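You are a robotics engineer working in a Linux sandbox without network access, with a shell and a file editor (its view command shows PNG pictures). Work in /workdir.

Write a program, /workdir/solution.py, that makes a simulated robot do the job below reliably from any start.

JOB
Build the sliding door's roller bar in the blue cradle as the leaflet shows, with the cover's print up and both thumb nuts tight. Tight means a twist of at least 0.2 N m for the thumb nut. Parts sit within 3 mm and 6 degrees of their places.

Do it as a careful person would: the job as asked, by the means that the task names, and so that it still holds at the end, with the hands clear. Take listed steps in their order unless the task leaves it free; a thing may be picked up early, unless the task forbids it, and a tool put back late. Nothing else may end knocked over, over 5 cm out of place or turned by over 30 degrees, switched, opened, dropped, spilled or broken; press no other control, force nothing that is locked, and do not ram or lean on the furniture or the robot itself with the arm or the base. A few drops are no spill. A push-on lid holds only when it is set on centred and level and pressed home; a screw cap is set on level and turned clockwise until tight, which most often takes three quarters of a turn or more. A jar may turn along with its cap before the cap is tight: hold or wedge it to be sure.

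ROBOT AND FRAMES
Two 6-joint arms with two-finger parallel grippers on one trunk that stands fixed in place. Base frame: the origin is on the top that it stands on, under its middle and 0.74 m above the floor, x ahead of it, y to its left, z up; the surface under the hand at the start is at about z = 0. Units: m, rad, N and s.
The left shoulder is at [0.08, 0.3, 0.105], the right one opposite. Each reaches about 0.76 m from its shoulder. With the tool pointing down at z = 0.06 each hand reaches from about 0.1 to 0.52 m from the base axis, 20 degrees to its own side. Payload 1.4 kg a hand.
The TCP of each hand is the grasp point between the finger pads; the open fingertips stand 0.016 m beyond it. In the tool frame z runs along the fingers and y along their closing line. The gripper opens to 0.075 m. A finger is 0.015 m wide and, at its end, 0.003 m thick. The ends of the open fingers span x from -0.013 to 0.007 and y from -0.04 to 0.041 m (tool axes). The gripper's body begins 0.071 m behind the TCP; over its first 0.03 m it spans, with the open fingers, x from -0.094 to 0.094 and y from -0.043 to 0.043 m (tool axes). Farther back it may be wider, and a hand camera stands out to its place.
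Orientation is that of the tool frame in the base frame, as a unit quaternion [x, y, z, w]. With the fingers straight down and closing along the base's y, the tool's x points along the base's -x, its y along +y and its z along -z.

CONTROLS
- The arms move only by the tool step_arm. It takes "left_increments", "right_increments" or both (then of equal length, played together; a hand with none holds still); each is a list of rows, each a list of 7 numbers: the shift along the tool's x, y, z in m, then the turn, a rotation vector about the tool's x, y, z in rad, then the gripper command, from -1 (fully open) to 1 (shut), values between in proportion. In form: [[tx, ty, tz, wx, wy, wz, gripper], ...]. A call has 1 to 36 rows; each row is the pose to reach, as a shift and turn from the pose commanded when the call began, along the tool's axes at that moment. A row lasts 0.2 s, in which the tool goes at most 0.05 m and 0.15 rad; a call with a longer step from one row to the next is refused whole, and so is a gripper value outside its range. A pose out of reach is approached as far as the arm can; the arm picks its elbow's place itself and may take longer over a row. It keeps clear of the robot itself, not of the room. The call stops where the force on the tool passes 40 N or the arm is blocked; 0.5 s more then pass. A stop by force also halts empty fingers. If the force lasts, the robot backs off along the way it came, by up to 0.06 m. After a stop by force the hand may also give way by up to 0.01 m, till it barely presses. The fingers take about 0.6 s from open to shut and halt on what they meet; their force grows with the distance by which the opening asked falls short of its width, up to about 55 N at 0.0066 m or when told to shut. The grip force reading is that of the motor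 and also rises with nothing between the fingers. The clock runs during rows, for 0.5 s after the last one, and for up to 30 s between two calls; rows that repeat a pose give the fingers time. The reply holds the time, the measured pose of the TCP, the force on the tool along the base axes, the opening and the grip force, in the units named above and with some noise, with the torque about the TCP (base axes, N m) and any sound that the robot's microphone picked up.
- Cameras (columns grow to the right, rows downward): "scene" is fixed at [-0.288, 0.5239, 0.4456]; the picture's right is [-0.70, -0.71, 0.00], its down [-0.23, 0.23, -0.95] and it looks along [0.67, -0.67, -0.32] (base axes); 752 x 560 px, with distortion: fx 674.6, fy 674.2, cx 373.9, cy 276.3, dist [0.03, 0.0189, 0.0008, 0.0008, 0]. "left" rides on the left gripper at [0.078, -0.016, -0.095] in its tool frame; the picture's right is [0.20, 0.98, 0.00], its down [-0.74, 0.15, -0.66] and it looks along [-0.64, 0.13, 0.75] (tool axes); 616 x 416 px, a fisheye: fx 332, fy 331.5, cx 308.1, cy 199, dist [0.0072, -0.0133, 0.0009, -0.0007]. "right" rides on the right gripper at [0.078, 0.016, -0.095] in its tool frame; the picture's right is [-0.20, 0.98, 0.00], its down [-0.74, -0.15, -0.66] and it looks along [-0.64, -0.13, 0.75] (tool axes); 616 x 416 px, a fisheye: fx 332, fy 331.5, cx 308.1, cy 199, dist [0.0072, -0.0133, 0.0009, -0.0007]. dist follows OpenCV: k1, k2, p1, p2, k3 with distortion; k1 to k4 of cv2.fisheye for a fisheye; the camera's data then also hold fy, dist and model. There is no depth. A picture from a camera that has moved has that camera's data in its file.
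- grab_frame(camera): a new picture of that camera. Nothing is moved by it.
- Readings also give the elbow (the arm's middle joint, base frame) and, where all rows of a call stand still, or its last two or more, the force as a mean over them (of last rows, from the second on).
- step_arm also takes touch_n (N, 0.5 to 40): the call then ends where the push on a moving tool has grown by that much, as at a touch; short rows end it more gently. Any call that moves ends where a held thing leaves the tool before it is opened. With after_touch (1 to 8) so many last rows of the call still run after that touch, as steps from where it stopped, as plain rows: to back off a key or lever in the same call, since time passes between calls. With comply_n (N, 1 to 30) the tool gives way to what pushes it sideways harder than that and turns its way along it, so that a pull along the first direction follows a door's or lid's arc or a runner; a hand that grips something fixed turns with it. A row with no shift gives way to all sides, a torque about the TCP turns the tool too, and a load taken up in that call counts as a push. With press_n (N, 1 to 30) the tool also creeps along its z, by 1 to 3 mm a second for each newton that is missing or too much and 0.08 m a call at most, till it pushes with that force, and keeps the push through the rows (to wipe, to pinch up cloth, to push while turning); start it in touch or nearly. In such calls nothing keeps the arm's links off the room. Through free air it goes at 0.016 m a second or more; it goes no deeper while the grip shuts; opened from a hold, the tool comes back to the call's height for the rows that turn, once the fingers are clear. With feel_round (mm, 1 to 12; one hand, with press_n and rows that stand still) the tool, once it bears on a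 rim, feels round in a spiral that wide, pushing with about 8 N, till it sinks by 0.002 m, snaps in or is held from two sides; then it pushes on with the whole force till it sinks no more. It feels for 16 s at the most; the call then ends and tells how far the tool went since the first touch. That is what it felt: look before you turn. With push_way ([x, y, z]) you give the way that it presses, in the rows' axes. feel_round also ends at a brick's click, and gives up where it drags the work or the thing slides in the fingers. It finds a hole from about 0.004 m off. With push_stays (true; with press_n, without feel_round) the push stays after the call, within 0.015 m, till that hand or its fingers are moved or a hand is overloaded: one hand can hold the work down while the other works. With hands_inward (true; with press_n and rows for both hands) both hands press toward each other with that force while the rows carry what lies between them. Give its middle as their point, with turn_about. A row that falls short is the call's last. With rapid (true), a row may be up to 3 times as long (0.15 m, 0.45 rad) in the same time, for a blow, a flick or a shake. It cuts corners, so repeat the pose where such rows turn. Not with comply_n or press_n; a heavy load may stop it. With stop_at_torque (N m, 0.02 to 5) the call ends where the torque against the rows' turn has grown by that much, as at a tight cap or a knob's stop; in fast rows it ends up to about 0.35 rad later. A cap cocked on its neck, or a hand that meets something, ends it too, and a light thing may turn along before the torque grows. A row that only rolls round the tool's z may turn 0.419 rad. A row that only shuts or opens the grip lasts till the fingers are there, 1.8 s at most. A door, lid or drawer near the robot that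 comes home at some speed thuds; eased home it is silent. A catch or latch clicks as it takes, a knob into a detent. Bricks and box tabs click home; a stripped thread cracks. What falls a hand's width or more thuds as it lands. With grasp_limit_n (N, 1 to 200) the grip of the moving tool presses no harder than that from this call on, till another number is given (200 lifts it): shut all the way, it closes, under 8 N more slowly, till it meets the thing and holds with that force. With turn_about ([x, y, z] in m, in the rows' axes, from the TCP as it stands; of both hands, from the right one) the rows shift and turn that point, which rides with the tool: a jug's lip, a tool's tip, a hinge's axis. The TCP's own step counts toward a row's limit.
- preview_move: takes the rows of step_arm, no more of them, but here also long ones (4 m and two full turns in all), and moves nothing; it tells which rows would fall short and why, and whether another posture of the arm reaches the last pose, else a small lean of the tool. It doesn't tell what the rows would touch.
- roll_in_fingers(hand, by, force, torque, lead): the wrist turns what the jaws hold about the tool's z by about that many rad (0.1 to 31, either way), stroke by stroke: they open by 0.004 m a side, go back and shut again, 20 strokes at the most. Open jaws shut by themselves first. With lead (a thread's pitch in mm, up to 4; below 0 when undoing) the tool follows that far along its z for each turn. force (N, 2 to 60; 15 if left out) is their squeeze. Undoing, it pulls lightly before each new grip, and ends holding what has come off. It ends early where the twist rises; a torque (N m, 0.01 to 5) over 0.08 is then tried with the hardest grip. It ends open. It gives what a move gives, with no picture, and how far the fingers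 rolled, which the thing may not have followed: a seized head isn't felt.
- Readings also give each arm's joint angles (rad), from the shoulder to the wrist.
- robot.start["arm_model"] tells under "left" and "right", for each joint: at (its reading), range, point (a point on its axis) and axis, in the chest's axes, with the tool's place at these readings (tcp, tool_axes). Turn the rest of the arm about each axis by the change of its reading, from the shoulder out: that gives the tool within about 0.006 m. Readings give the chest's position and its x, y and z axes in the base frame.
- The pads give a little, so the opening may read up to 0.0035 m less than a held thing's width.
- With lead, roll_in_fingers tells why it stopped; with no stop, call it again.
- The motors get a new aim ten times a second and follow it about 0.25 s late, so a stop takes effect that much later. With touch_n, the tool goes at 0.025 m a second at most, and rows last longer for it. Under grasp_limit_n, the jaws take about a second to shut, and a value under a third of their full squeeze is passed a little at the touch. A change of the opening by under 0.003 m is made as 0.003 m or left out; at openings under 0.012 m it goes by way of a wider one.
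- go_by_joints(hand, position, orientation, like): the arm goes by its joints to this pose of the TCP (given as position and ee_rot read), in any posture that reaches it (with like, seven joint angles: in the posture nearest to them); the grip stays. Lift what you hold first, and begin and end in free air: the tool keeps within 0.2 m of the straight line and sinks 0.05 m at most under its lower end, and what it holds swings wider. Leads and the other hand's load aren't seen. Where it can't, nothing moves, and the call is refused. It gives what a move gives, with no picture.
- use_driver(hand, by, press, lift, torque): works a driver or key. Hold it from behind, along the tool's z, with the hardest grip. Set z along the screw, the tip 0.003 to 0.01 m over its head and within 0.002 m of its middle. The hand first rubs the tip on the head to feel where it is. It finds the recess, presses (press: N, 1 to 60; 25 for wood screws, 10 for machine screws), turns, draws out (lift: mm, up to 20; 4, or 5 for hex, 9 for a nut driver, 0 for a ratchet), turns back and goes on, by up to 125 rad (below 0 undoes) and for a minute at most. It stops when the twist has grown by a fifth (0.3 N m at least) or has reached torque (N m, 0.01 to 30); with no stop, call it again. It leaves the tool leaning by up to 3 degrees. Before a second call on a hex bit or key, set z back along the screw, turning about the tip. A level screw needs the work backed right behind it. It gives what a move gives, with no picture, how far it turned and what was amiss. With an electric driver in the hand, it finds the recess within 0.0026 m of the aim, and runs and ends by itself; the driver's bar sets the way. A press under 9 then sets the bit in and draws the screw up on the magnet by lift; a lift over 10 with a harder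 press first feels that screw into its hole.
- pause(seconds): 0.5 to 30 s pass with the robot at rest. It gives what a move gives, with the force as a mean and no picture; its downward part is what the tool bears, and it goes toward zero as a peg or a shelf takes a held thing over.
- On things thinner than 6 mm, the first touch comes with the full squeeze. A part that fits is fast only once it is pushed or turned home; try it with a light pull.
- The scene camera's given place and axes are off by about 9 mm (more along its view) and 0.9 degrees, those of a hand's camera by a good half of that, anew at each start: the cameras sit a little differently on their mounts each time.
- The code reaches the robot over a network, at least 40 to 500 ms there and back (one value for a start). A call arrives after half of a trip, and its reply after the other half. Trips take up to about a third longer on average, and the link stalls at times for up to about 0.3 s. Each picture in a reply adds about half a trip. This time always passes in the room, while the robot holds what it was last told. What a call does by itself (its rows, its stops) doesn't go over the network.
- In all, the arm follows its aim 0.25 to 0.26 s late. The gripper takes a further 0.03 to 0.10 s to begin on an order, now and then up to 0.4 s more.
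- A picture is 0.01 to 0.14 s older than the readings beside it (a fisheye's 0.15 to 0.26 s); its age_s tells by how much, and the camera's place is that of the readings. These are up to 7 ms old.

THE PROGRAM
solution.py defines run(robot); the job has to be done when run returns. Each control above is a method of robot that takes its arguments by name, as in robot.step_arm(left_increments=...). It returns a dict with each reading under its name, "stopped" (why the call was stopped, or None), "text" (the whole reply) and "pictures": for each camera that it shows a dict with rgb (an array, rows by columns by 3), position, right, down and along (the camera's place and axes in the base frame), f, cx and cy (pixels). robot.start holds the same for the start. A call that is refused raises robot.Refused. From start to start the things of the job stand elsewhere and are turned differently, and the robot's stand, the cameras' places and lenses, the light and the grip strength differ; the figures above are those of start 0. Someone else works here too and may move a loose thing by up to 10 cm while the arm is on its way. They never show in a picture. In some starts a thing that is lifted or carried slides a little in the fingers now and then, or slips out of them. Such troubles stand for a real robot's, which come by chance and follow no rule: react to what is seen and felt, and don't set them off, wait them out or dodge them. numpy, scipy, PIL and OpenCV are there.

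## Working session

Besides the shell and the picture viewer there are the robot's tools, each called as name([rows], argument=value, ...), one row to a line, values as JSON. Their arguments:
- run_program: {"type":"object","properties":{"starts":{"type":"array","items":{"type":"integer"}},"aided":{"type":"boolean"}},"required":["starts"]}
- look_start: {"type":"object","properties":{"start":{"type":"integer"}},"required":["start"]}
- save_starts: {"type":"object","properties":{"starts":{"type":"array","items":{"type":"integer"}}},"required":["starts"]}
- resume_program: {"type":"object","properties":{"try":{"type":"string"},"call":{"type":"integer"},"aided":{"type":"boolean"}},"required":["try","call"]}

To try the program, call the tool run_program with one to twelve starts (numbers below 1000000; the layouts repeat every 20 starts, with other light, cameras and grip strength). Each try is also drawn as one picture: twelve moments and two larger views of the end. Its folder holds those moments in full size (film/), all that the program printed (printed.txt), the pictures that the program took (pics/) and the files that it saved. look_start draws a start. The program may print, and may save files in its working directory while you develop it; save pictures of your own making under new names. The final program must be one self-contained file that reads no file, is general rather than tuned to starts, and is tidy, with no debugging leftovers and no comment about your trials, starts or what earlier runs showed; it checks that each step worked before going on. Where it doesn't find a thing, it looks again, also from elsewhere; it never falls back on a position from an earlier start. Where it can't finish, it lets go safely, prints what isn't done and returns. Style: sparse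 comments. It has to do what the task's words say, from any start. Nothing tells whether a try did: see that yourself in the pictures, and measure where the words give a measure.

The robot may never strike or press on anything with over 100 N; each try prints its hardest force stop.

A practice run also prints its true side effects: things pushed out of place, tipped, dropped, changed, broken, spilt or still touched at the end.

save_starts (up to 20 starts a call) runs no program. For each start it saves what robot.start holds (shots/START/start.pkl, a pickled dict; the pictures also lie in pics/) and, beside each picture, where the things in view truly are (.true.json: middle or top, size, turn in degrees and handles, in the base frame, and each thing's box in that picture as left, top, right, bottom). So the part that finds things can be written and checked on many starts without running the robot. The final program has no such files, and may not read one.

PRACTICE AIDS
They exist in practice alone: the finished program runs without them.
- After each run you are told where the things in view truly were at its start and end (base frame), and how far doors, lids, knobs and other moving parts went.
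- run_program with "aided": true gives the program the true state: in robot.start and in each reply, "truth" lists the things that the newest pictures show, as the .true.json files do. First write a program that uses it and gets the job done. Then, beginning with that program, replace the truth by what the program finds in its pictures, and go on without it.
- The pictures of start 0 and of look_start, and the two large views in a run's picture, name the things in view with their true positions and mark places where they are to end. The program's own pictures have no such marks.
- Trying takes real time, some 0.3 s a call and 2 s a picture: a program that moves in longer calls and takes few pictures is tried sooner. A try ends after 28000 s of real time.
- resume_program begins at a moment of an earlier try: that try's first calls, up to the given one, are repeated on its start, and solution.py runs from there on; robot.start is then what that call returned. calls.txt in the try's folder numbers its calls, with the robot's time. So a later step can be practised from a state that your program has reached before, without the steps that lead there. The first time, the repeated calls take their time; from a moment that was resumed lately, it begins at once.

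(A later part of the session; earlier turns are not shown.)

```bash
cd /workdir && cat src/i_move.py src/e_arm.py src/h_room.py
```

```text
# ---------------------------------------------------------------- moving and looking

BACK_OFF = np.array([0.010, 0.018, 0.018, 0.018, 0.012, 0.012])
# Where the hand stands to look about: distance from the arm's foot, height, outward lean and roll in degrees.
OUTLOOKS = [(0.16, 0.14, -3), (0.23, 0.19, 15), (0.24, 0.25, 35), (0.36, 0.21, 22), (0.45, 0.17, 28),
            (0.18, 0.13, -5, 100), (0.18, 0.13, -5, -100)]
FIRST_LOOKS = [(12, 0), (12, 1), (12, 2), (55, 2), (55, 1), (55, 0), (30, 1), (5, 0)]


class Mover:
    """Moves the arms by way of their joint angles, making up for friction, and takes pictures."""

    def __init__(self, robot):
        self.robot = robot
        self.arms = [Arm(robot.start, side) for side in ("left", "right")]
        self.scene = Scene(self.arms)
        self.unsure, self.view, self.time = set(self.arms), None, robot.start["time"]

    def call(self, name, **arguments):
        reply = getattr(self.robot, name)(**arguments)
        self.time = reply["time"]
        for arm in self.arms:
            arm.read(reply)
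        return reply

    def sync(self, arm):
        """Makes the commanded pose a known one again."""
        if arm in self.unsure:
            tool = arm.chain.tool(arm.q)
            arm.aim = arm.q
            with contextlib.suppress(self.robot.Refused):
                self.call("go_by_joints", hand=arm.side, position=tool[:3, 3].tolist(),
                          orientation=Rotation.from_matrix(tool[:3, :3]).as_quat().tolist(),
                          like=np.insert(arm.q, 2, 0).tolist())
                self.unsure.discard(arm)

    def send(self, arm, aims, **options):
        """Plays the commanded postures; gives the reason if it was stopped."""
        steps = [arm.aim]
        for aim in aims:
            move = offset(inv(arm.chain.tool(steps[-1])) @ arm.chain.tool(aim))
            steps += list(np.linspace(steps[-1], aim, 2 + int(max(norm(move[:3]) / 0.046, norm(move[3:]) / 0.138)))[1:])
        for first in range(0, len(steps) - 1, 36):
            part = np.array(steps[first:first + 37])
            tools = arm.chain.tool(part)
            rows = [[*offset(pose).tolist(), arm.grip] for pose in inv(tools[0]) @ tools[1:]]
            reply = self.call("step_arm", **{arm.side + "_increments": rows}, **options)
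            arm.aim = part[-1]
            if reply["stopped"] or "reach" in reply["text"]:
                self.unsure = set(self.arms)
                dense = along(arm.chain, part, MM)
                nearest = dense[norm(arm.chain.tool(dense)[:, :3, 3] - arm.chain.tool(arm.q)[:3, 3]).argmin()]
                arm.aim = nearest if "row's line" in reply["text"] else arm.q
                return reply["stopped"] or "out of reach"

    def follow(self, arm, postures, **options):
        """Leads each joint by what it lags, so that the readings pass through the postures."""
        aims = []
        for last, q in zip([arm.q, *postures], postures):
            arm.ways = np.where(abs(q - last) > 1e-4, q > last, arm.ways)
            aims.append(q + arm.lags[arm.ways, range(6)])
        return self.send(arm, aims + [aims[-1]] * 2, **options)

    def set_fingers(self, arm, opening, squeeze=200):
        arm.grip = float(np.clip(1 - 2 * opening / OPEN, -1, 1))
        self.send(arm, [arm.aim] * 2, grasp_limit_n=squeeze)

    def preset(self, arm, opening):
        """Narrows the fingers at once, or has them widen during the next move."""
        if opening < arm.width - 3 * MM:
            self.sync(arm)
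            self.set_fingers(arm, opening)
        arm.grip = float(max(1 - 2 * opening / OPEN, -1))

    def trace(self, arm, hands, **options):
        """Takes the tool through these poses; gives the reason if it was stopped."""
        self.sync(arm)
        ways = (np.gradient(arm.posture(hands), axis=0) > 0).astype(int)
        return self.follow(arm, arm.posture(hands, -arm.lags[ways, range(6)])[1:], **options)

    def relax(self, arm):
        """Takes the push off what the hand bears on."""
        self.sync(arm)
        self.send(arm, [arm.q + arm.lags.mean(0)] * 2)

    def way_to(self, arm, goal):
        self.sync(arm)
        corners = Room(self.scene, arm).route(goal, max(arm.width, OPEN * (1 - arm.grip) / 2))
        return None if corners is None else along(arm.chain, corners, 0.025 if arm.held else 0.032, 0.7)[1:]

    def travel(self, arm, goal):
        way = self.way_to(arm, goal)
        return way is not None and not self.follow(arm, way)

    @staticmethod
    def descent(arm, hand, rise):
        """Postures of a last stretch from above, in which every joint keeps to one way."""
        back = arm.posture(shifted(hand, Z * rise)) - arm.posture(hand)
        ways = (back < 0.003).astype(int)
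        ways[1:4] = back[1:4] < 0
        goal = arm.posture(hand, -arm.lags[ways, range(6)])
        extra = np.where(ways, -1, 1) * np.maximum(abs(back), BACK_OFF) - back
        share = np.array([1, 1, 0.85, 0.65, 0.47, 0.32, 0.2, 0.11, 0.04, 0])[:, None]
        return goal + share * back + share ** 2 * extra

    def arrive(self, arm, hand, rise=0.012, afar=False):
        """Comes down on a pose to within a millimetre or so, and learns the joints' lag."""
        self.sync(arm)
        last = self.descent(arm, hand, rise)
        if arm.chain.margin(last).min() < 0:
            return False
        way = self.way_to(arm, last[0]) if afar else along(arm.chain, np.array([arm.q, last[0]]), 0.012)[1:]
        if way is None or self.follow(arm, [*way, *last[1:]]):
            return False
        arm.lags[arm.ways, range(6)] += 0.8 * np.clip(last[-1] - arm.q, -0.01, 0.01)
        arm.lags = np.clip(arm.lags, LAGS - 0.018, LAGS + 0.018)
        if abs(last[-1] - arm.q).max() > 0.02:
            self.unsure.add(arm)
        return True

    def rise(self, arm, by):
        """Straight up, out of a grip or a seat."""
        hands = shifted(arm.hand(), Z * np.linspace(0, by, 3 + int(by / 0.006))[:, None] ** 1.3 / by ** 0.3)
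        postures = arm.posture(hands)
        postures += arm.q - postures[0]
        postures = postures[arm.chain.margin(postures) > 0]
        return len(postures) > 1 and not self.follow(arm, postures[1:])

    def glide(self, arm, hand):
        """A short, straight and slow way to a pose."""
        way = offset(inv(arm.hand()) @ hand)
        hands = np.array([arm.hand() @ nudge(way * share) for share in np.linspace(0, 1, 12)])
        return arm.chain.margin(arm.posture(hands)).min() > 0 and not self.trace(arm, hands)

    def picture(self, arm):
        return View(self.robot.grab_frame(camera=arm.side)["pictures"][arm.side], arm)

    def look(self, arm):
        self.view = self.picture(arm)
        self.view.classify()
        return self.scene.absorb(self.view)

    @staticmethod
    def outlook(arm, heading, reach, height, lean, roll=0):
        turned = frame(arm.chain.foot, spin(Z, heading * DEG * arm.inward))
        return arm.chain.solve(turned @ frame((reach, 0, height), spin(Y, -lean * DEG) @ DOWN @ spin(Z, roll * DEG)))

    def first_look(self):
        """Each arm draws in and looks over the middle of the table, which also shows up its errors."""
        views = []
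        for arm in self.arms:
            self.sync(arm)
            drawn_in = np.r_[arm.q[0], self.outlook(arm, 0, 0.2, 0.15, 5)[1:]]
            self.follow(arm, along(arm.chain, np.array([arm.q, drawn_in]), 0.03, 0.7)[1:])
        for arm in self.arms:
            for k, (heading, level) in enumerate(FIRST_LOOKS):
                goal = self.outlook(arm, heading, *OUTLOOKS[level])
                goal[4:] += np.array([0.1 * (level == 1), 0.5]) * (-1) ** k
                self.follow(arm, along(arm.chain, np.array([arm.q, goal]), 0.03, 0.7)[1:])
                views.append(self.picture(arm))
        self.scene.settle_in(views)
        self.scene.find_long()
        self.choose_parks()

    def make_way(self, arm):
        """Parks the other arm."""
        other, = set(self.arms) - {arm}
        if norm(other.park - other.q) > 0.1 and not self.travel(other, other.park) and other in self.unsure:
            other.headings = other.headings[1:] or other.headings
            self.choose_parks()

    def choose_parks(self):
        """Each arm parks drawn in, turned as far outward as there is room for."""
        for arm in self.arms:
            options = np.array([self.outlook(arm, heading, 0.16, 0.14, 0) for heading in arm.headings])
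            free = np.r_[Room(self.scene, arm).airy(options)[:-1], True].argmax()
            arm.park, arm.headings = options[free], arm.headings[free:]

    def search(self, done, wanted, most=30):
        """Looks about, where most of the wanted ground shows, until done() holds."""
        if done():
            return True
        wanted, options = wanted[::4, ::4].copy(), []
        for arm, heading, level in itertools.product(self.arms, range(-110, 111, 20), OUTLOOKS):
            q = self.outlook(arm, heading, *level)
            seen = apply(inv(arm.hand_at(q) @ arm.mount()), CELLS[::4, ::4])
            clear = cv2.erode(np.uint8(self.scene.lens[arm].colour_at(seen) != HIDDEN), np.ones((3, 3)))
            options.append((arm, q, clear * np.clip((0.65 - norm(seen)) / 0.3, 0, 1)))
        while not done() and most:
            rooms = {arm: Room(self.scene, arm, parked=True) for arm in self.arms}
            free = [(arm, q, clear) for arm, q, clear in options if rooms[arm].airy(q[None])[0]]
            best = max(free, key=lambda o: (o[2] * wanted).sum() / (3 + norm(o[1] - o[0].q)), default=None)
            if best is None or (best[2] * wanted).sum() < 0.5:
                break
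            arm, q, clear = best
            options = [option for option in options if option[1] is not q]
            arm.grip = arm.grip if arm.held else -1.0
            if not Room(self.scene, arm).airy(q[None])[0] or abs(arm.hand_at(q)[1, 3]) < 0.15:
                self.make_way(arm)
            if self.travel(arm, q):
                self.look(arm)
                self.scene.find_long()
                wanted *= 1 - 0.8 * clear
                most -= 1
        return done()


# ---------------------------------------------------------------- arms

# An arm's errors: its stand, joint zeros, give under friction, sag under weight, play, camera mount.
STAND, ZERO, GIVE, SAG, PLAY, MOUNT = (slice(k, k + 6) for k in range(0, 36, 6))
ERROR_MEAN = np.r_[0, 0, 0, 0, -0.011, 0, np.zeros(6), 0.42, 0, 0, 0.05, 0.2, 0.1, 0, 0, 0, 0.01, 0.012, np.zeros(13)]
ERROR_SPREAD = np.r_[[0.004] * 3, [0.007] * 3, 0.025, 0.012, 0.012, [0.045] * 3, 0.15, 0.08, 0.08, 0.1, 0.15, 0.3,
                     0, 0.001, 0.001, 0.004, 0.004, 0, [0.0012] * 3, [0.0025] * 3, 0.0035, 0.0035, 0.007, [0.006] * 3]
LAGS = np.array([[-7, -24, -19, -12, -8, -9], [7, 16, 14, 12, 10, 9]]) * 0.001
OPEN = 0.075


class Arm:
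    """Readings, commanded posture and estimated errors of one arm."""

    def __init__(self, start, side):
        self.side, self.inward = side, -1 if side == "left" else 1
        self.chain = Chain(start["arm_model"][side], np.array(start["chest position"]))
        self.errors, self.at, self.table = ERROR_MEAN.copy(), None, None
        self.grip, self.held, self.holding = -1.0, None, None
        self.park, self.headings = None, [-50, -30, -15, 0, 12]
        self.lags, self.ways = LAGS.copy(), np.ones(6, int)
        self.read(start)
        self.aim = self.noted = self.q
        picture = start["pictures"][side]
        axes = Rotation.from_matrix(np.array([picture[key] for key in ("right", "down", "along")]).T).as_matrix()
        self.camera = inv(self.chain.tool(self.q)) @ frame(picture["position"], axes)

    def read(self, reply):
        q = np.array(reply[self.side + "_joint angles"])[ACTIVE]
        tool, slope = self.chain.tool(q), self.chain.jacobian(q)[:3]
        miss = (reply[self.side + "_position"] - tool[:3, 3]) @ tool[:3, :3]
        self.q = q + slope.T @ np.linalg.solve(slope @ slope.T + 0.01 * np.eye(3), miss)
        self.width = reply[self.side + "_grip_width"]
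        self.force = np.array(reply[self.side + "_wrist_force"])

    def holds(self):
        return abs(self.width - self.holding[1]) < 2.5 * MM

    def mount(self):
        return self.camera @ nudge(self.errors[MOUNT])

    def stand(self):
        return frame(self.chain.foot) @ nudge(self.errors[STAND]) @ frame(-self.chain.foot)

    def bending(self, q, slack=0.0):
        e = self.errors
        return e[ZERO] + e[GIVE] * slack + e[SAG] * self.chain.weight(q) + e[PLAY]

    def hand_at(self, q, slack=0.0):
        """Where the tool truly is at these joint readings."""
        return self.stand() @ self.chain.tool(q + self.bending(q, slack))

    def hand(self):
        return self.hand_at(self.q, self.q - self.aim)

    def posture(self, hand, slack=0.0):
        """Joint readings at which the tool truly has this pose."""
        q = self.chain.solve(inv(self.stand()) @ hand)
        return q - self.bending(q - self.errors[ZERO], slack)

    def slope(self, q, slack):
        """How the true tool pose follows the errors."""
        joints = self.chain.jacobian(q + self.bending(q, slack))
        stand = adjoint(inv(self.hand_at(q, slack)) @ frame(self.chain.foot))
        return np.hstack([stand, joints, joints * slack, joints * self.chain.weight(q), joints, np.zeros((6, 6))])


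# ---------------------------------------------------------------- keeping clear

FINE, GRAZE = 2 * MM, np.float32(3 * MM)
FLOOR = tuple(round(n * CELL / FINE) for n in CELLS.shape[:2])


def lattice(x, y, z, step):
    return grid(*[np.linspace(a, b, round((b - a) / step) + 1) for a, b in (x, y, z)]) * MM


FINGER = FINGERS[1].points[(FINGERS[1].points[:, 2] > -0.025) | (np.arange(len(FINGERS[1].points)) % 3 == 0)]
BODY = np.vstack([lattice((-75, -5), (-45, 45), (-90, -71), 15), lattice((-70, -6), (-32, 32), (-270, -110), 32)])
BULK = np.vstack([BODY, lattice((-94, -94), (-40, 40), (-200, -80), 20), lattice((0, 104), (-31, 31), (-107, -107), 15),
                  lattice((88, 88), (-31, 31), (-123, -91), 15)])
SLEEVE = ring(45, -35, sides=8)
TRUNK = np.maximum(0.12 * (norm(CELLS) < 0.05),
                   (0.17 - 2.8 * CELLS[..., 0]) * (abs(CELLS - (-0.1, 0, 0)) < (0.125, 0.028, 1)).all(2))


def finger_points(opening):
    half = FINGER + Y * np.asarray(opening)[..., None, None] / 2
    return np.concatenate([half, half * [1, -1, 1]], -2)


def fine_cell(points):
    index = np.clip((points[..., :2] - CELLS[0, 0, :2] + CELL / 2) / FINE, 0, np.array(FLOOR) - 1).astype(int)
    return index[..., 0], index[..., 1]


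def widened(heights, by):
    size = 2 * round(by / FINE) + 1
    return cv2.dilate(heights, cv2.getStructuringElement(cv2.MORPH_ELLIPSE, (size, size)))


class Room:
    """Height maps of what one arm has to keep clear of, with three margins."""

    def __init__(self, scene, arm, without=(), parked=False):
        self.arm = arm
        other, = set(scene.arms) - {arm}
        q = other.park if parked else other.q
        links = other.chain.joints(q)[1]
        hard, clutter = scene.terrain()
        for points, margin in (apply(other.hand_at(q), BULK), 0.035), (np.linspace(links[:-1], links[1:], 12), 0.06):
            taken = np.zeros(CELLS.shape[:2])
            taken[cell_of(points)] = 0.6
            hard = np.maximum(hard, spread_out(taken, margin))
        for foot in arm.chain.foot, other.chain.foot:
            for heights, half in (hard, (0.032, 0.102)), (clutter, (0.042, 0.107)):
                np.maximum(heights, 0.085 * (abs(CELLS - foot)[..., :2] < half).all(2), heights)
        hard, self.fence = np.maximum(hard, TRUNK).astype(np.float32), scene.fence()
        hard, clutter = (cv2.resize(heights, FLOOR[::-1]) for heights in (hard, clutter))
        for thing in scene.things:
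            if thing not in without and not thing.holder:
                points = apply(thing.pose, thing.shape.top)
                np.maximum.at(hard, fine_cell(points), points[:, 2].astype(np.float32))
        self.tight = widened(np.where(hard > 0, hard, -GRAZE), 2 * MM)
        self.easy = widened(np.maximum(hard, clutter), 4 * MM)
        self.wide = widened(self.easy, 8 * MM)

    @staticmethod
    def over(heights, points):
        return (points[..., 2] - heights[fine_cell(points)]).min(-1)

    def gap(self, heights, poses, points):
        return self.over(heights, apply(poses, points))

    def bulk(self, q):
        """Points about the hand, the wrist and the forearm, for each posture."""
        links = self.arm.chain.joints(q)[1]
        sleeve = np.concatenate([links[:, 2:5], links[:, 2:4].mean(1)[:, None]], 1)[:, :, None] + SLEEVE
        return np.concatenate([apply(self.arm.hand_at(q), BULK), sleeve.reshape(len(q), -1, 3)], 1)

    def inside(self, points):
        """How far the points keep within the table's edges."""
        return -(points[..., :2] @ self.fence[:, :2].T + self.fence[:, 2]).max((-1, -2))

    def airy(self, q):
        """Which postures are well clear of everything."""
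        points = np.concatenate([self.bulk(q), apply(self.arm.hand_at(q), finger_points(OPEN)[::7])], 1)
        return (self.over(self.wide, points) > 0.02) & (self.inside(points) > 0.02) & (self.elbow_room(q, OPEN) > 0)

    def slack(self, hand, width):
        """How much wider than a thing the fingers may open at this pose, up to 35 mm."""
        slacks = np.arange(5, 36) * MM
        own = self.elbow_room(self.arm.posture(hand)[None], width + slacks)
        blocked = np.minimum(self.gap(self.tight, hand, finger_points(width + slacks)), own) < 0
        return slacks[~np.maximum.accumulate(blocked)].max(initial=5 * MM)

    def opening(self, hand, width):
        """The opening that keeps about as far from a thing as from its neighbours."""
        return width + np.clip(0.6 * self.slack(hand, width), 5 * MM, 13 * MM)

    def gape(self, hand, width):
        """The opening that gives the best view of a thing."""
        return width + max(self.slack(hand, width) - 5 * MM, 5 * MM)

    def elbow_room(self, q, opening):
        """How much nearer the hand may come to its own upper arm."""
        _, links, tools = self.arm.chain.joints(q)
        upper, least = links[:, 2:3] - links[:, 1:2], np.inf
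        for points, radius in ((BODY[::2], 0.068), (apply(self.arm.camera, [-0.016 * Z]), 0.06),
                               (finger_points(opening)[..., ::7, :], 0.05)):
            points = apply(tools, points) - links[:, 1:2]
            share = np.clip((points * upper).sum(-1) / (upper * upper).sum(-1), 0, 1)
            least = np.minimum(least, norm(points - share[..., None] * upper).min(-1) - radius)
        return least

    def headroom(self, q, opening):
        """Room for the arm and its load: above the wide map, above the tight one, and within the table's edges."""
        arm, points = self.arm, finger_points(opening)[::2]
        if arm.held:
            outline = np.vstack([arm.held.shape.points, arm.held.shape.face * [1, 1, 0]])
            points = np.vstack([points, apply(arm.held.pose, outline - 0.08 * norm(outline)[:, None] * Z)])
        points = np.concatenate([self.bulk(q), apply(arm.hand_at(q), points)], 1)
        own = 0.015 + 3 * self.elbow_room(q, opening)
        rooms = self.over(self.wide, points), self.over(self.tight, points), self.inside(points[:, ::3])
        return np.minimum(rooms, own)

    def rate(self, poses, grips, widths, lift):
        """For each grip: the least cost of holding a thing so at one of these poses, and that tool pose."""
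        arm, hands = self.arm, poses[:, None] @ grips
        outward = 0.01 * unit((poses[0, :3, 3] - arm.chain.foot) * [1, 1, 0])
        q = arm.posture(np.array([shifted(hands, by) for by in (0, Z * (lift + 0.014), outward)]))
        margin = arm.chain.margin(q).min(0)
        costs, at = np.full(margin.shape, np.inf), np.nonzero(margin > 0.04)
        if len(at[0]):
            low, high, fingers = q[0][at], q[1][at], apply(hands[at], finger_points(widths[at[1]]))
            bulk = self.bulk(low)
            body = np.minimum(self.over(self.easy, bulk) - 3 * MM, self.over(self.wide, self.bulk(high)) - 0.014)
            tight, easy = (np.minimum(self.over(heights, fingers), body) for heights in (self.tight, self.easy))
            own = np.minimum(*[self.elbow_room(postures, widths[at[1]]) for postures in (low, high)])
            costs[at] = (np.where(np.minimum(tight, own) > 0, 0, np.inf) + 3 * np.clip(-easy / (4 * MM), 0, 1)
                         + 4 * np.clip(1 - own / 0.02, 0, 1) + 4 * np.clip(1 - self.inside(bulk[:, ::3]) / 0.02, 0, 1)
                         + 0.1 / margin[at] + 0.2 * low[:, 5] ** 2 + 0.15 * norm(low - arm.q) ** 0.5)
        return costs.min(0), hands[costs.argmin(0), range(len(grips))]

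    def lifted(self, q, by):
        chain = self.arm.chain
        tool = chain.tool(q)
        up = chain.solve(shifted(tool, Z * by))
        if np.isnan(up).any():
            up = q - np.eye(6)[1] * by / norm(tool[:3, 3] - chain.foot)
        return np.clip(up, *(chain.limits + [0.04, -0.04]).T)

    def detours(self, start, goal):
        """Ways from one posture to another: ever higher, then drawn in, then at random."""
        chain, random = self.arm.chain, np.random.default_rng(0)
        heights = chain.tool(np.array([start, goal]))[:, 2, 3]
        tucked = chain.solve(frame(chain.foot + (0.17, 0, 0.13), DOWN))
        plain = [(pull, height, 0) for pull in (0, 0.4, 0.7, 1) for height in np.arange(0, 0.15, 0.015)]
        wild = np.c_[random.uniform(0, (1, 0.12), (400, 2)), np.linspace(0.3, 1, 400)]
        for pull, height, stray in [*plain, *wild]:
            ends = [self.lifted(q, max(heights.min() + height - z, 0)) for q, z in zip((start, goal), heights)]
            inner = np.array([q + pull * (tucked - q) * [0, 1, 1, 1, 1, 0] for q in ends])
            inner += stray * random.normal(0, (0.35, 0.15, 0.2, 0.2, 0, 0.8), (2, 6))
            yield np.array([start, ends[0], *np.clip(inner, *(chain.limits + [0.04, -0.04]).T), ends[1], goal])

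    def route(self, goal, opening):
        """Postures that lead to the goal; None if there is no way."""
        start, chain = self.arm.q, self.arm.chain
        (first, last), tight, inside = self.headroom(np.array([start, goal]), opening) - 2 * MM
        for corners in self.detours(start, goal) if tight[1] > -0.015 else ():
            way = along(chain, corners, 0.008)
            gone = progress(chain, way)
            wide = np.min([[first], [last]] + 0.5 * np.maximum([gone - 0.02, gone[-1] - gone - 0.02], 0), 0)
            least = np.array(np.broadcast_arrays(np.minimum(wide, 0.012), min(*tight, 0), min(*inside - 0.01, 0.01)))
            if all((self.headroom(way[::step], opening) >= least[:, ::step]).all() for step in (8, 1)):
                return corners


def progress(chain, postures):
    """Way covered at each posture, in metres, with turns counted in."""
    tools = chain.tool(postures)
    steps = np.maximum(norm(np.diff(tools[:, :3, 3], axis=0)), 0.25 * norm(np.diff(postures, axis=0)))
    return np.r_[0, np.cumsum(steps + 1e-9)]


def along(chain, corners, step, ease=0.0):
    """Postures spaced along the way through the corners, closer at its ends if eased."""
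    dense = np.vstack([np.linspace(corners[:-1], corners[1:], 8, axis=1).reshape(-1, 6)])
    way = progress(chain, dense)
    share = np.linspace(0, 1, int(way[-1] / step * (1 + ease / 2)) + 2 + int(3 * ease))
    share += ease * (share ** 2 * (3 - 2 * share) - share)
    return np.array([np.interp(share * way[-1], way, joint) for joint in dense.T]).T


# ---------------------------------------------------------------- grips

PITCHES = np.array([-44, -37, -29, -20, -10, 0, 10, 18, 25, 31, 36, 41, 45, 49]) * DEG
# Where a kind is held: x, y, turn of the closing line, width, height of the fingertips, cost.
HOLDS = {
    "bush": [(0, 0, 0, 14, 5.8, 0)],
    "wheel": [(0, 0, 0, 36, 1.8, 0)],
    "spacer": [(0, 0, 0, 14, 4, 0)],
    "nut": [(0, 0, 0, 26, 4.5, 0)],
    "buffer": [(0, 0, 0, 38, 4, 0), (0, 0, 90, 22, 4, 0)],
    "guide": [(0, 0, 90, 32, 4, 0), (0, -9, 0, 44, 3, 2)],
    "plate": [(0, 0, 0, 4, 6, 0), (0, 0, 90, 16, 6, 4)],
    "cover": [(x, 0, 0, 46, z, abs(x) / 12 + (z > 0)) for x in (0, -20, 20, -40, 40, -60, 60) for z in (-3, 0.9)],
}


class Grips:
    """All tool poses in which a kind may be held, in the thing's frame."""

    def __init__(self, kind):
        shape, rows = SHAPES[kind], []
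        for x, y, turn, width, tips, cost in HOLDS[kind]:
            for yaw, pitch in grid((turn * DEG, (turn + 180) * DEG)[:1 + (shape.turns == 1)], PITCHES):
                axes = spin(Z, yaw) @ spin(Y, -pitch) @ DOWN
                place = np.array([x, y, 0]) * MM - axes @ PAD
                place[2] = tips * MM - (FINGER @ axes[2]).min()
                body = apply(frame(place, axes), BULK)
                above = (abs(body - shape.middle)[:, :2] < shape.size[:2] / 2).all(1)
                if (body[above, 2] > shape.size[2] - 5 * MM).all():
                    rows.append((frame(place, axes), width * MM, pitch, cost))
        self.poses, self.widths, self.pitches, self.costs = map(np.array, zip(*rows))


def rake_pose(pitch, roll):
    """The tool with its shut fingertips just behind and below an edge at the origin, to pull along -x."""
    axes, depth = spin(Y, -pitch) @ DOWN @ spin(Z, roll), 4.5 * MM
    tip = np.array([0.6, -2.9 * np.sign(axes[2, 1]), 16]) * MM
    return frame((3 * MM + depth * np.tan(pitch + 8 * DEG), 0, -depth) - axes @ tip, axes)


GRIPS = {kind: Grips(kind) for kind in HOLDS}
RAKES = np.array([rake_pose(*angles) for angles in grid((40, 46, 52, 58, 63), (-90, 90)) * DEG])
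```

```bash
cd /workdir && cat dev/x_debug.py dev/x_fault.py dev/rep.py dev/t46.py dev/t45.py dev/snap.py dev/odd.sh dev/sk.sh
```

```text
import pickle, os, time, traceback, functools
np.set_printoptions(precision=1,suppress=True,linewidth=220)
_U=np.r_[[1e3]*3,[1/DEG]*3]; _F=None; _S=dict(depth=0,pic=dict(left=0,right=0),calls=0,t=0,truth={},snaps=[])
def _log(*a):
    global _F
    _F=_F or open('log.txt','w',buffering=1); print('  '*_S['depth']+' '.join(str(x) for x in a),file=_F)
def _fmt(x):
    if isinstance(x,Arm): return x.side[0].upper()
    if isinstance(x,Thing): return '%s%s'%(x.kind,'(held)' if x.holder else (x.pose[:3,3]*1e3).round().astype(int))
    if isinstance(x,Step): return '%s@%s'%(x.kind,(x.seat[:2,3]*1e3).round().astype(int))
    if isinstance(x,np.ndarray) and x.shape==(4,4): return 'T%s'%(x[:3,3]*1e3).round().astype(int)
    if isinstance(x,np.ndarray): return str(x.round(2).tolist()) if x.size<=6 else 'arr'
    if isinstance(x,(float,np.floating)): return '%.3g'%x
    if isinstance(x,list) and len(x)>5: return ''
    if isinstance(x,(tuple,list)): return '('+' '.join(_fmt(y) for y in x[:8])+')'
    if isinstance(x,dict):
        a=_S['arm']; near=sorted(x,key=lambda t:norm((t.pose if t.holder else inv(a.hand())@t.pose)[:3,3])-t.shape.radius/2-(t.holder is not None))[:3]
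        return '{'+' '.join('%s:%.2f'%(k.kind,x[k]) for k in near)+'}'
    return 'fn' if callable(x) else '' if isinstance(x,View) else str(x)
class _Rec:
    def __init__(s,robot): s.r=robot; s.start=robot.start; s.Refused=robot.Refused; s.log=[('start',{},s.slim(robot.start))]
    def slim(s,d):
        d=dict(d); d['pictures']={k:{a:b for a,b in p.items() if a!='rgb'} for k,p in (d.get('pictures') or {}).items()}; return d
    def __getattr__(s,name):
        def f(**kw):
            try: d=getattr(s.r,name)(**kw)
            except s.Refused as e: _log('REFUSED',name,e); raise
            s.log.append((name,kw,s.slim(d))); _S['calls']+=1; _S['t']=d.get('time',_S['t'])
            if name=='grab_frame': _S['pic'][kw['camera']]+=1; _S['truth']=d.get('truth') or []
            opts={k:v for k,v in kw.items() if 'increments' not in k and k!='push_way'}
            if name not in('grab_frame','go_by_joints') and (d['stopped'] or set(opts)-{'touch_n','grasp_limit_n','stop_at_torque'} or 'reach' in d['text'] or 'heard' in d['text']):
                side='left' if 'left_increments' in kw or kw.get('hand')=='left' else 'right'
                _log('#%d'%_S['calls'],name,opts,'F',d[side+'_wrist_force'],'T',d[side+'_ft_torque'][2],'w',d[side+'_grip_width'],'|',' / '.join(l for l in d['text'].split('\n') if not l.startswith(('left_','right_','chest','time','left joints','right joints')))[:400])
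            return d
        return f
def _wrap(cls,name,nest=True,after=None):
    f=getattr(cls,name)
    def g(self,*a,**kw):
        head='%s %s'%(name,' '.join([_fmt(x) for x in a]+['%s=%s'%(k,_fmt(v)) for k,v in kw.items()]))
        if nest: _log('[%d #%d] %s'%(_S['t'],_S['calls'],head)); _S['depth']+=1
        try: r=f(self,*a,**kw)
        finally: _S['depth']-=nest
        extra=after(self,r,*a) if after else ''
        _log(*(['  ->',_fmt(r),extra] if nest else [head,'->',_fmt(r),extra])); return r
    setattr(cls,name,g)
_absorb=Scene.absorb
def _snap(self,view):
    v=copy.copy(view); v.rgb=v.colours=None; v.blobs=[]; st=(v,self.arms,self.things,self.cov.astype(np.float32))
    pickle.dump((_S['calls'],view.arm.side,_S['pic'][view.arm.side],pickle.dumps(_plain(st))),_S.setdefault('sf',None) or _S.__setitem__('sf',open('snaps.pkl','wb')) or _S['sf']); _S['sf'].flush()
    _S['arm']=view.arm; before=view.arm.hand_at(view.q,view.slack); T={t:t.pose.copy() for t in self.things}; r=_absorb(self,view)
    _S['jump']=offset(inv(before)@view.arm.hand_at(view.q,view.slack))*_U; _S['new']=[_fmt(t) for t in self.things if t not in T]; _S['gone']=[_fmt(t) for t in T if t not in self.things]
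    h=view.arm.held; _S['slid']=(np.kron(np.eye(2),h.pose[:3,:3])@offset(inv(T[h])@h.pose))*_U if h in T else ''
    return r
def _plain(st):
    v,arms,things,cov=st
    return dict(view={k:x for k,x in vars(v).items() if k!='arm'},arms=[{k:x for k,x in vars(a).items() if k not in('held','chain')} for a in arms],cov=cov,
                things=[dict({k:x for k,x in vars(t).items() if k not in('shape','holder','step','setbacks')},holder=t.holder and t.holder.side) for t in things])
Scene.absorb=_snap
_wrap(Mover,'look',False,lambda s,r,a:'#%d jump %s'%(_S['calls'],_S['jump'])+''.join(' %s %s'%(k,_S[k]) for k in('slid','new','gone') if len(_S[k])))
_wrap(Mover,'arrive',False,lambda s,r,a,h,*_:'miss %s'%(np.r_[a.hand()[:3,3]-h[:3,3],offset(inv(h)@a.hand())[3:]]*_U))
_wrap(Mover,'travel',False); _wrap(Scene,'refind',False)
_wrap(Builder,'plan',False,lambda s,r,st:'pitch %d lean %d'%(round(-np.arcsin(r.hand[2,0])/DEG),round(np.arcsin(r.hand[2,1])/DEG))+('' if r.grip<0 else ' width %d'%(GRIPS[st.kind].widths[r[3]]*1e3)))
for _n in _NESTED if '_NESTED' in dir() else ('survey','fit','grasp','insert','set_down','put_aside','tighten','rake'): _wrap(Builder,_n,True,(lambda s,r,p:'width %.1f'%(p.arm.width*1e3)) if _n=='grasp' else None)
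def _after(name,f):
    g=getattr(Builder,name)
    def h(s,*a,**k):
        held=[(x.held,x.held.pose) for x in s.arms if x.held]; r=g(s,*a,**k); f(s,r,held,*a); return r
    setattr(Builder,name,h)
_after('line_up',lambda s,r,h,arm,step:r and _log('hover',arm.held.miss(s.goal(step))*_U))
_after('lower',lambda s,r,h,arm,goal,force=12:_log('down' if force<20 else 'pressed',arm.held.miss(goal)*_U))
_after('watch',lambda s,r,h,arm:_log('dropped') if not r else (abs(offset(h[0][0].pose@inv(h[0][1]))*_U)>[2,2,2,5,5,5]).any() and _log('slipped',offset(h[0][0].pose@inv(h[0][1]))*_U))
_after('check',lambda s,r,h,arm,t,step:_log('released',t.miss(s.goal(step))*_U,r))
_after('follow_nut',lambda s,r,h,arm,t,g:_log('nut',t.miss(s.goal(s.steps[0]))[:3]*1e3,len(r)))
_co=Builder.carry_out
def _co2(s,step):
    try: return _co(s,step)
    except Exception: _log(traceback.format_exc()); raise
Builder.carry_out=_co2
class _P(pickle.Pickler):
    def persistent_id(s,o):
        if isinstance(o,type) and globals().get(o.__name__) is o: return 'class '+o.__name__
        if isinstance(o,Shape): return [k for k,v in SHAPES.items() if v is o][0]
        if isinstance(o,_Rec): return 'robot'
        if isinstance(o,np.ndarray) and o.ndim==3 and o.dtype==np.uint8: return 'rgb'
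def _dump(b,tag,*a):
    _S['dumps']=_S.get('dumps',0)+(tag!='fit')
    if _S['dumps']<8 or tag=='fit':
        with open('dump_%d_%s.pkl'%(_S['calls'],tag),'wb') as f: _P(f).dump((b,a))
def _on(cls,name,bad):
    f=getattr(cls,name)
    def g(self,*a,**kw):
        r=f(self,*a,**kw)
        if bad(r): _dump(self,name,*a)
        return r
    setattr(cls,name,g)
_on(Mover,'arrive',lambda r:not r); _on(Builder,'plan',lambda r:r.cost>12)
_fit=Builder.fit
def _fit2(self,step):
    _dump(self,'fit',STEPS.index(step)); return _fit(self,step)
Builder.fit=_fit2
class _L(pickle.Unpickler):
    def persistent_load(s,k): return globals()[k[6:]] if k.startswith('class ') else SHAPES.get(k)
_run=run
if '_RESUME' in dir():
    def _run(R):
        f,=[f for f in _RESUME if np.allclose(_L(open(f,'rb')).load()[0].arms[1].q,np.array(R.start['right_joint angles'])[ACTIVE],atol=0.004)
            and np.allclose(_L(open(f,'rb')).load()[0].arms[0].q,np.array(R.start['left_joint angles'])[ACTIVE],atol=0.004)]
        b,(k,)=_L(open(f,'rb')).load(); b.robot=R; [vars(t).setdefault('given_up',False) for t in b.scene.things]; [vars(a).setdefault('headings',[-50,-30,-15,0,12]) for a in b.arms]; _log('resumed',f); b.steps=STEPS[k:k+_STEPS]; b.time=R.start['time']; b.assemble(); print(len(b.steps),'left')
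def run(robot):
    R=_Rec(robot); t=time.process_time()
    try: _run(R)
    except Exception: _log(traceback.format_exc()); print(traceback.format_exc()[-600:])
    print('calls',_S['calls'],'pics',sum(_S['pic'].values()),'sim',round(_S['t']),'cpu',round(time.process_time()-t)); pickle.dump(R.log,open('log.pkl','wb'))


# test harness only: lets carried things fall at a random moment
_FR=np.random.default_rng(int(''.join(c for c in os.getcwd()[-12:] if c.isdigit()) or 0))
_fsend=Mover.send; _fbring=Builder.bring; _ffit=Builder.fit
def _send2(s,arm,aims,**o):
    if _S.get('drop') and arm.held and len(aims)>8:
        _S['drop']=False; k=int(_FR.integers(2,min(19,len(aims)-4))); w=arm.holding[1]; call=s.call
        def c(name,**kw):
            rows=kw[arm.side+'_increments']; rows[k+5:]=[]
            for r in rows[k:k+4]: r[6]=float(1-2*(w+0.006)/OPEN)
            d=dict(call(name,**kw)); d['stopped']='the held thing left the tool'; _log('FAULT',arm.held.kind,'row',k,'#%d'%_S['calls'],_fmt(arm.held.placed())); return d
        s.call=c
        try: r=_fsend(s,arm,aims,**o)
        finally: del s.call
        s.sync(arm); _fsend(s,arm,[arm.aim]*2); return r
    return _fsend(s,arm,aims,**o)
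def _bring2(s,arm,*a):
    _S['drop']=_S.get('armed',0)>0; _S['armed']=_S.get('armed',0)-1
    try: return _fbring(s,arm,*a)
    finally: _S['drop']=False
def _fit3(s,step):
    if step not in _S.setdefault('had',[]): _S['had'].append(step); _S['armed']=int(_FR.random()+_FP.get(step.kind,_FP['*']))
    return _ffit(s,step)
Mover.send=_send2; Builder.bring=_bring2; Builder.fit=_fit3
if _FP.get('skip'):
    PATIENCE=_FP['skip']
    def _as(s):
        while s.steps:
            st=s.steps[0]
            if st.kind=='plate':
                if not s.persist(s.carry_out,st): return
            else:
                try: ok=s.fit(st)
                except Exception: _log(traceback.format_exc()); ok=False; s.stand_back()
                if not ok: print('failed',_fmt(st))
            s.steps.pop(0)
    Builder.assemble=_as
    Mover.search.__defaults__=(8,)
if _FP.get('stop'): STEPS=STEPS[:_FP['stop']]
"""rep(run, start, upto): resume from dump_start_fit.pkl and replay the record to call upto"""
from replay import *
def rep(run,start,upto):
    b,(k,)=dump('%s/dump_%d_fit.pkl'%(run,start)); R=Replay(run,upto); R.k=start
    for n,a,d in R.L[1:start+1]:
        for c in d['pictures']: R.n[c]+=1
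    b.robot=R; b.scene.views=[]; b.steps=STEPS[k:]
    for key,v in vars(Scene(b.arms)).items(): vars(b.scene).setdefault(key,v)
    try: b.carry_out(STEPS[k])
    except End: pass
    return b
from snap import *
b,a=dump(sorted(glob.glob('runs/031_start102/dump_312_fit.pkl'))[0]); c=b.scene.all('cover')[0]; G=GRIPS['cover']; print(b.arms[0].chain.limits.T)
for giver,taker in (b.arms,b.arms[::-1]):
    for k in range(3,len(G.poses),41):
        c.pose=inv(G.poses[k]); giver.held=c
        t=time.time(); h,g=b.meeting(giver,taker); th=h@c.pose@OVERTURNED@g
        print(giver.side[0],round(G.poses[k][0,3]*1e3),round(G.pitches[k]/DEG),'|',h[:3,3],giver.posture(h),round(g[0,3]*1e3),round(-np.arcsin(g[2,0])/DEG),taker.posture(th@frame(-Z*.06)),round(time.time()-t,1))
from t43 import *
ims=[]
P=grid(np.arange(-50,50,0.5),np.arange(-23,23,0.5),[4])*MM
Q=grid(np.arange(-28,28.1,0.7),np.arange(2,16,0.7),[4])*MM
for run in sys.argv[1:]:
    S,L=snaps(run); o=[]
    for what,kind,c in looks(run):
        if kind!='cover' or what=='hover': continue
        W,v=state(run,c); t=subject(W,v,kind); W.refine(v); (pose,_),=W.sights(v,[t])
        tilt=[x['tilt'] for x in L[c][2]['truth'] if 'cover' in x['name']]
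        px=v.project(apply(pose,P)).reshape(200,92,2).astype(np.float32)
        if what=='sight' and (run[5:8]=='031' or tilt and tilt[0]>90): ims.append(cv2.remap(v.rgb,px,None,cv2.INTER_LINEAR).transpose(1,0,2)[::-1])
        g=cv2.GaussianBlur(v.rgb.mean(2),(0,0),0.8); dark=cv2.morphologyEx(g,cv2.MORPH_BLACKHAT,np.ones((7,7)))/(g+8)
        ok=W.in_sight(v,t.shape,pose,Q,v.gripper()); col,row=v.project(apply(pose,Q[ok])).round().astype(int).T
        o.append('%s%s %.2f(%.1f)'%(what[0],'DOWN' if tilt and tilt[0]>90 else '',np.percentile(dark[row,col],80),ok.mean()))
    print(run[-3:],' '.join(o))
tile(ims,5)
"""snap helpers: state(run,call) -> (scene, view) as before that picture was absorbed"""
import sys; sys.path.insert(0,'/workdir/dev')
from lib import *
_C={}; RES=1
def snaps(run):
    if run not in _C:
        f=open(run+'/snaps.pkl','rb'); S=[]
        while True:
            try: S.append(pickle.load(f))
            except Exception: break
        _C[run]=S,pickle.load(open(run+'/log.pkl','rb'))
    return _C[run]
def pic(run,k,side):
    return np.array(Image.open(sorted(glob.glob('%s/pics/*_%s.png'%(run,side)),key=lambda f:int(f.split('/')[-1].split('_')[0]))[k-os.path.exists(run+'/dump_0_fit.pkl')*RES]).convert('RGB'))
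def state(run,call):
    S,L=snaps(run); c,side,k,b=[s for s in S if s[0]==call][-1]; d=pickle.loads(b)
    arms=[Arm(L[0][2],s) for s in('left','right')] if 'arm_model' in L[0][2] and len(L[0][2]['pictures'])>1 else dump(glob.glob(run+'/dump_0_fit.pkl')[0])[0].arms; W=Scene(arms); A={a.side:a for a in arms}
    for a,x in zip(arms,d['arms']): vars(a).update(x)
    W.cov=d['cov'].astype(float)
    for x in d['things']:
        t=Thing(x['kind'],x['pose']); vars(t).update(x); t.setbacks=collections.Counter(); t.holder=A.get(x['holder']); W.things.append(t)
        if t.holder: t.holder.held=t
    v=View.__new__(View); vars(v).update(d['view']); v.arm=A[side]; v.rgb=pic(run,k,side); v.classify(); return W,v
def dump(f):
    class P(pickle.Unpickler):
        def persistent_load(s,k): return globals()[k[6:]] if k.startswith('class ') else SHAPES.get(k)
        def find_class(s,m,n): return globals()[n] if n in('Builder','Arm','Chain','Scene','Thing','View','Blob','Step','Plan') else super().find_class(m,n)
    r=P(open(f,'rb')).load()
    for t in r[0].scene.things: vars(t).setdefault('given_up',False)
    for a in r[0].arms: vars(a).setdefault('headings',[-50,-30,-15,0,12])
    return r
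def overlay(W,v,scale=3,at=None,half=(100,70),dots=True):
    im=cv2.resize(np.ascontiguousarray(v.rgb),None,fx=scale,fy=scale,interpolation=cv2.INTER_CUBIC); B=W.blockers(v)
    for sh,T in B if dots else []:
        i,o=W.visible_edges(v,sh,T,B)
        for (u,w),oo in zip(v.project(apply(T,sh.points[i])),o):
            if oo or sh not in(PALM,*FINGERS.values()): cv2.circle(im,(int(((u+.5)*scale-.5)*16),int(((w+.5)*scale-.5)*16)),max(12,5*scale),(0,255,0) if oo else (255,0,255),-1,cv2.LINE_AA,4)
    if at is not None:
        u,w=np.clip(v.project(apply(inv(v.pose),at)),half,v.corner-half).astype(int); im=im[(w-half[1])*scale:(w+half[1])*scale,(u-half[0])*scale:(u+half[0])*scale]
    return np.ascontiguousarray(im[::-1,::-1])
def tcp(v): return apply(v.arm.hand_at(v.q,v.slack),PAD)
if __name__=='__main__':
    a=sys.argv; run=a[1]; scale=int(a[2]); ims=[]; raw='raw' in a
    for c in [x for x in a[3:] if x.isdigit()]:
        W,v=state(run,int(c)); f=W.absorb(v); print(c,' '.join('%s:%.2f'%(t.kind,x) for t,x in f.items()))
        ims.append(overlay(W,v,scale,tcp(v) if scale>1 else None,(320//scale,220//scale),not raw))
    tile(ims,2)
#!/bin/bash
# odd.sh runs... : unusual events
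for r in "$@"; do echo "== $r: $(grep -c '\] grasp' $r/log.txt) grasps $(grep -c '\] set_down' $r/log.txt) relays $(grep -c '\] rake' $r/log.txt) rakes $(grep -c '^ *down' $r/log.txt) downs $(grep -c '^ *pressed' $r/log.txt) pressed"
grep -n "False\|put_aside\|REFUSED\|leant\|blocked\|heard\|reach\|Trace\|None width\|slipped\|dropped" $r/log.txt | python3 -c "
import sys,re
for l in sys.stdin:
    l=re.sub(r' +',' ',l.rstrip())
    if 'refound' in l:
        v=[float(x) for x in re.findall(r'-?\d+\.?\d*',l.split('refound')[1])]
        if max(map(abs,v[:3]))<2 and max(map(abs,v[3:6]))<5 and v[6]>0.65: continue
    print('  ',l[:${W:-140}])
" | head -${N:-10}; done
#!/bin/bash
# sk.sh run from to : skeleton of the log between calls
awk -v a=$2 -v b=$3 '{if(match($0,/#[0-9]+/)) c=substr($0,RSTART+1,RLENGTH-1)+0; if(c>=a&&c<=b) print}' runs/$1/log.txt | grep -v "travel.*True\|arrive.*True\|-> True\|-> None $\|hover\|touch_n" | grep -v "look .*#[0-9]* jump \[[^]]*\]\( slid [^]]*\]\)\?$" | sed 's/jump \[[^]]*\]//; s/slid \[[^]]*\]//; s/  */ /g; s/ -> {[^}]*}//' | cut -c1-${W:-120} | uniq | head -${N:-40}
```

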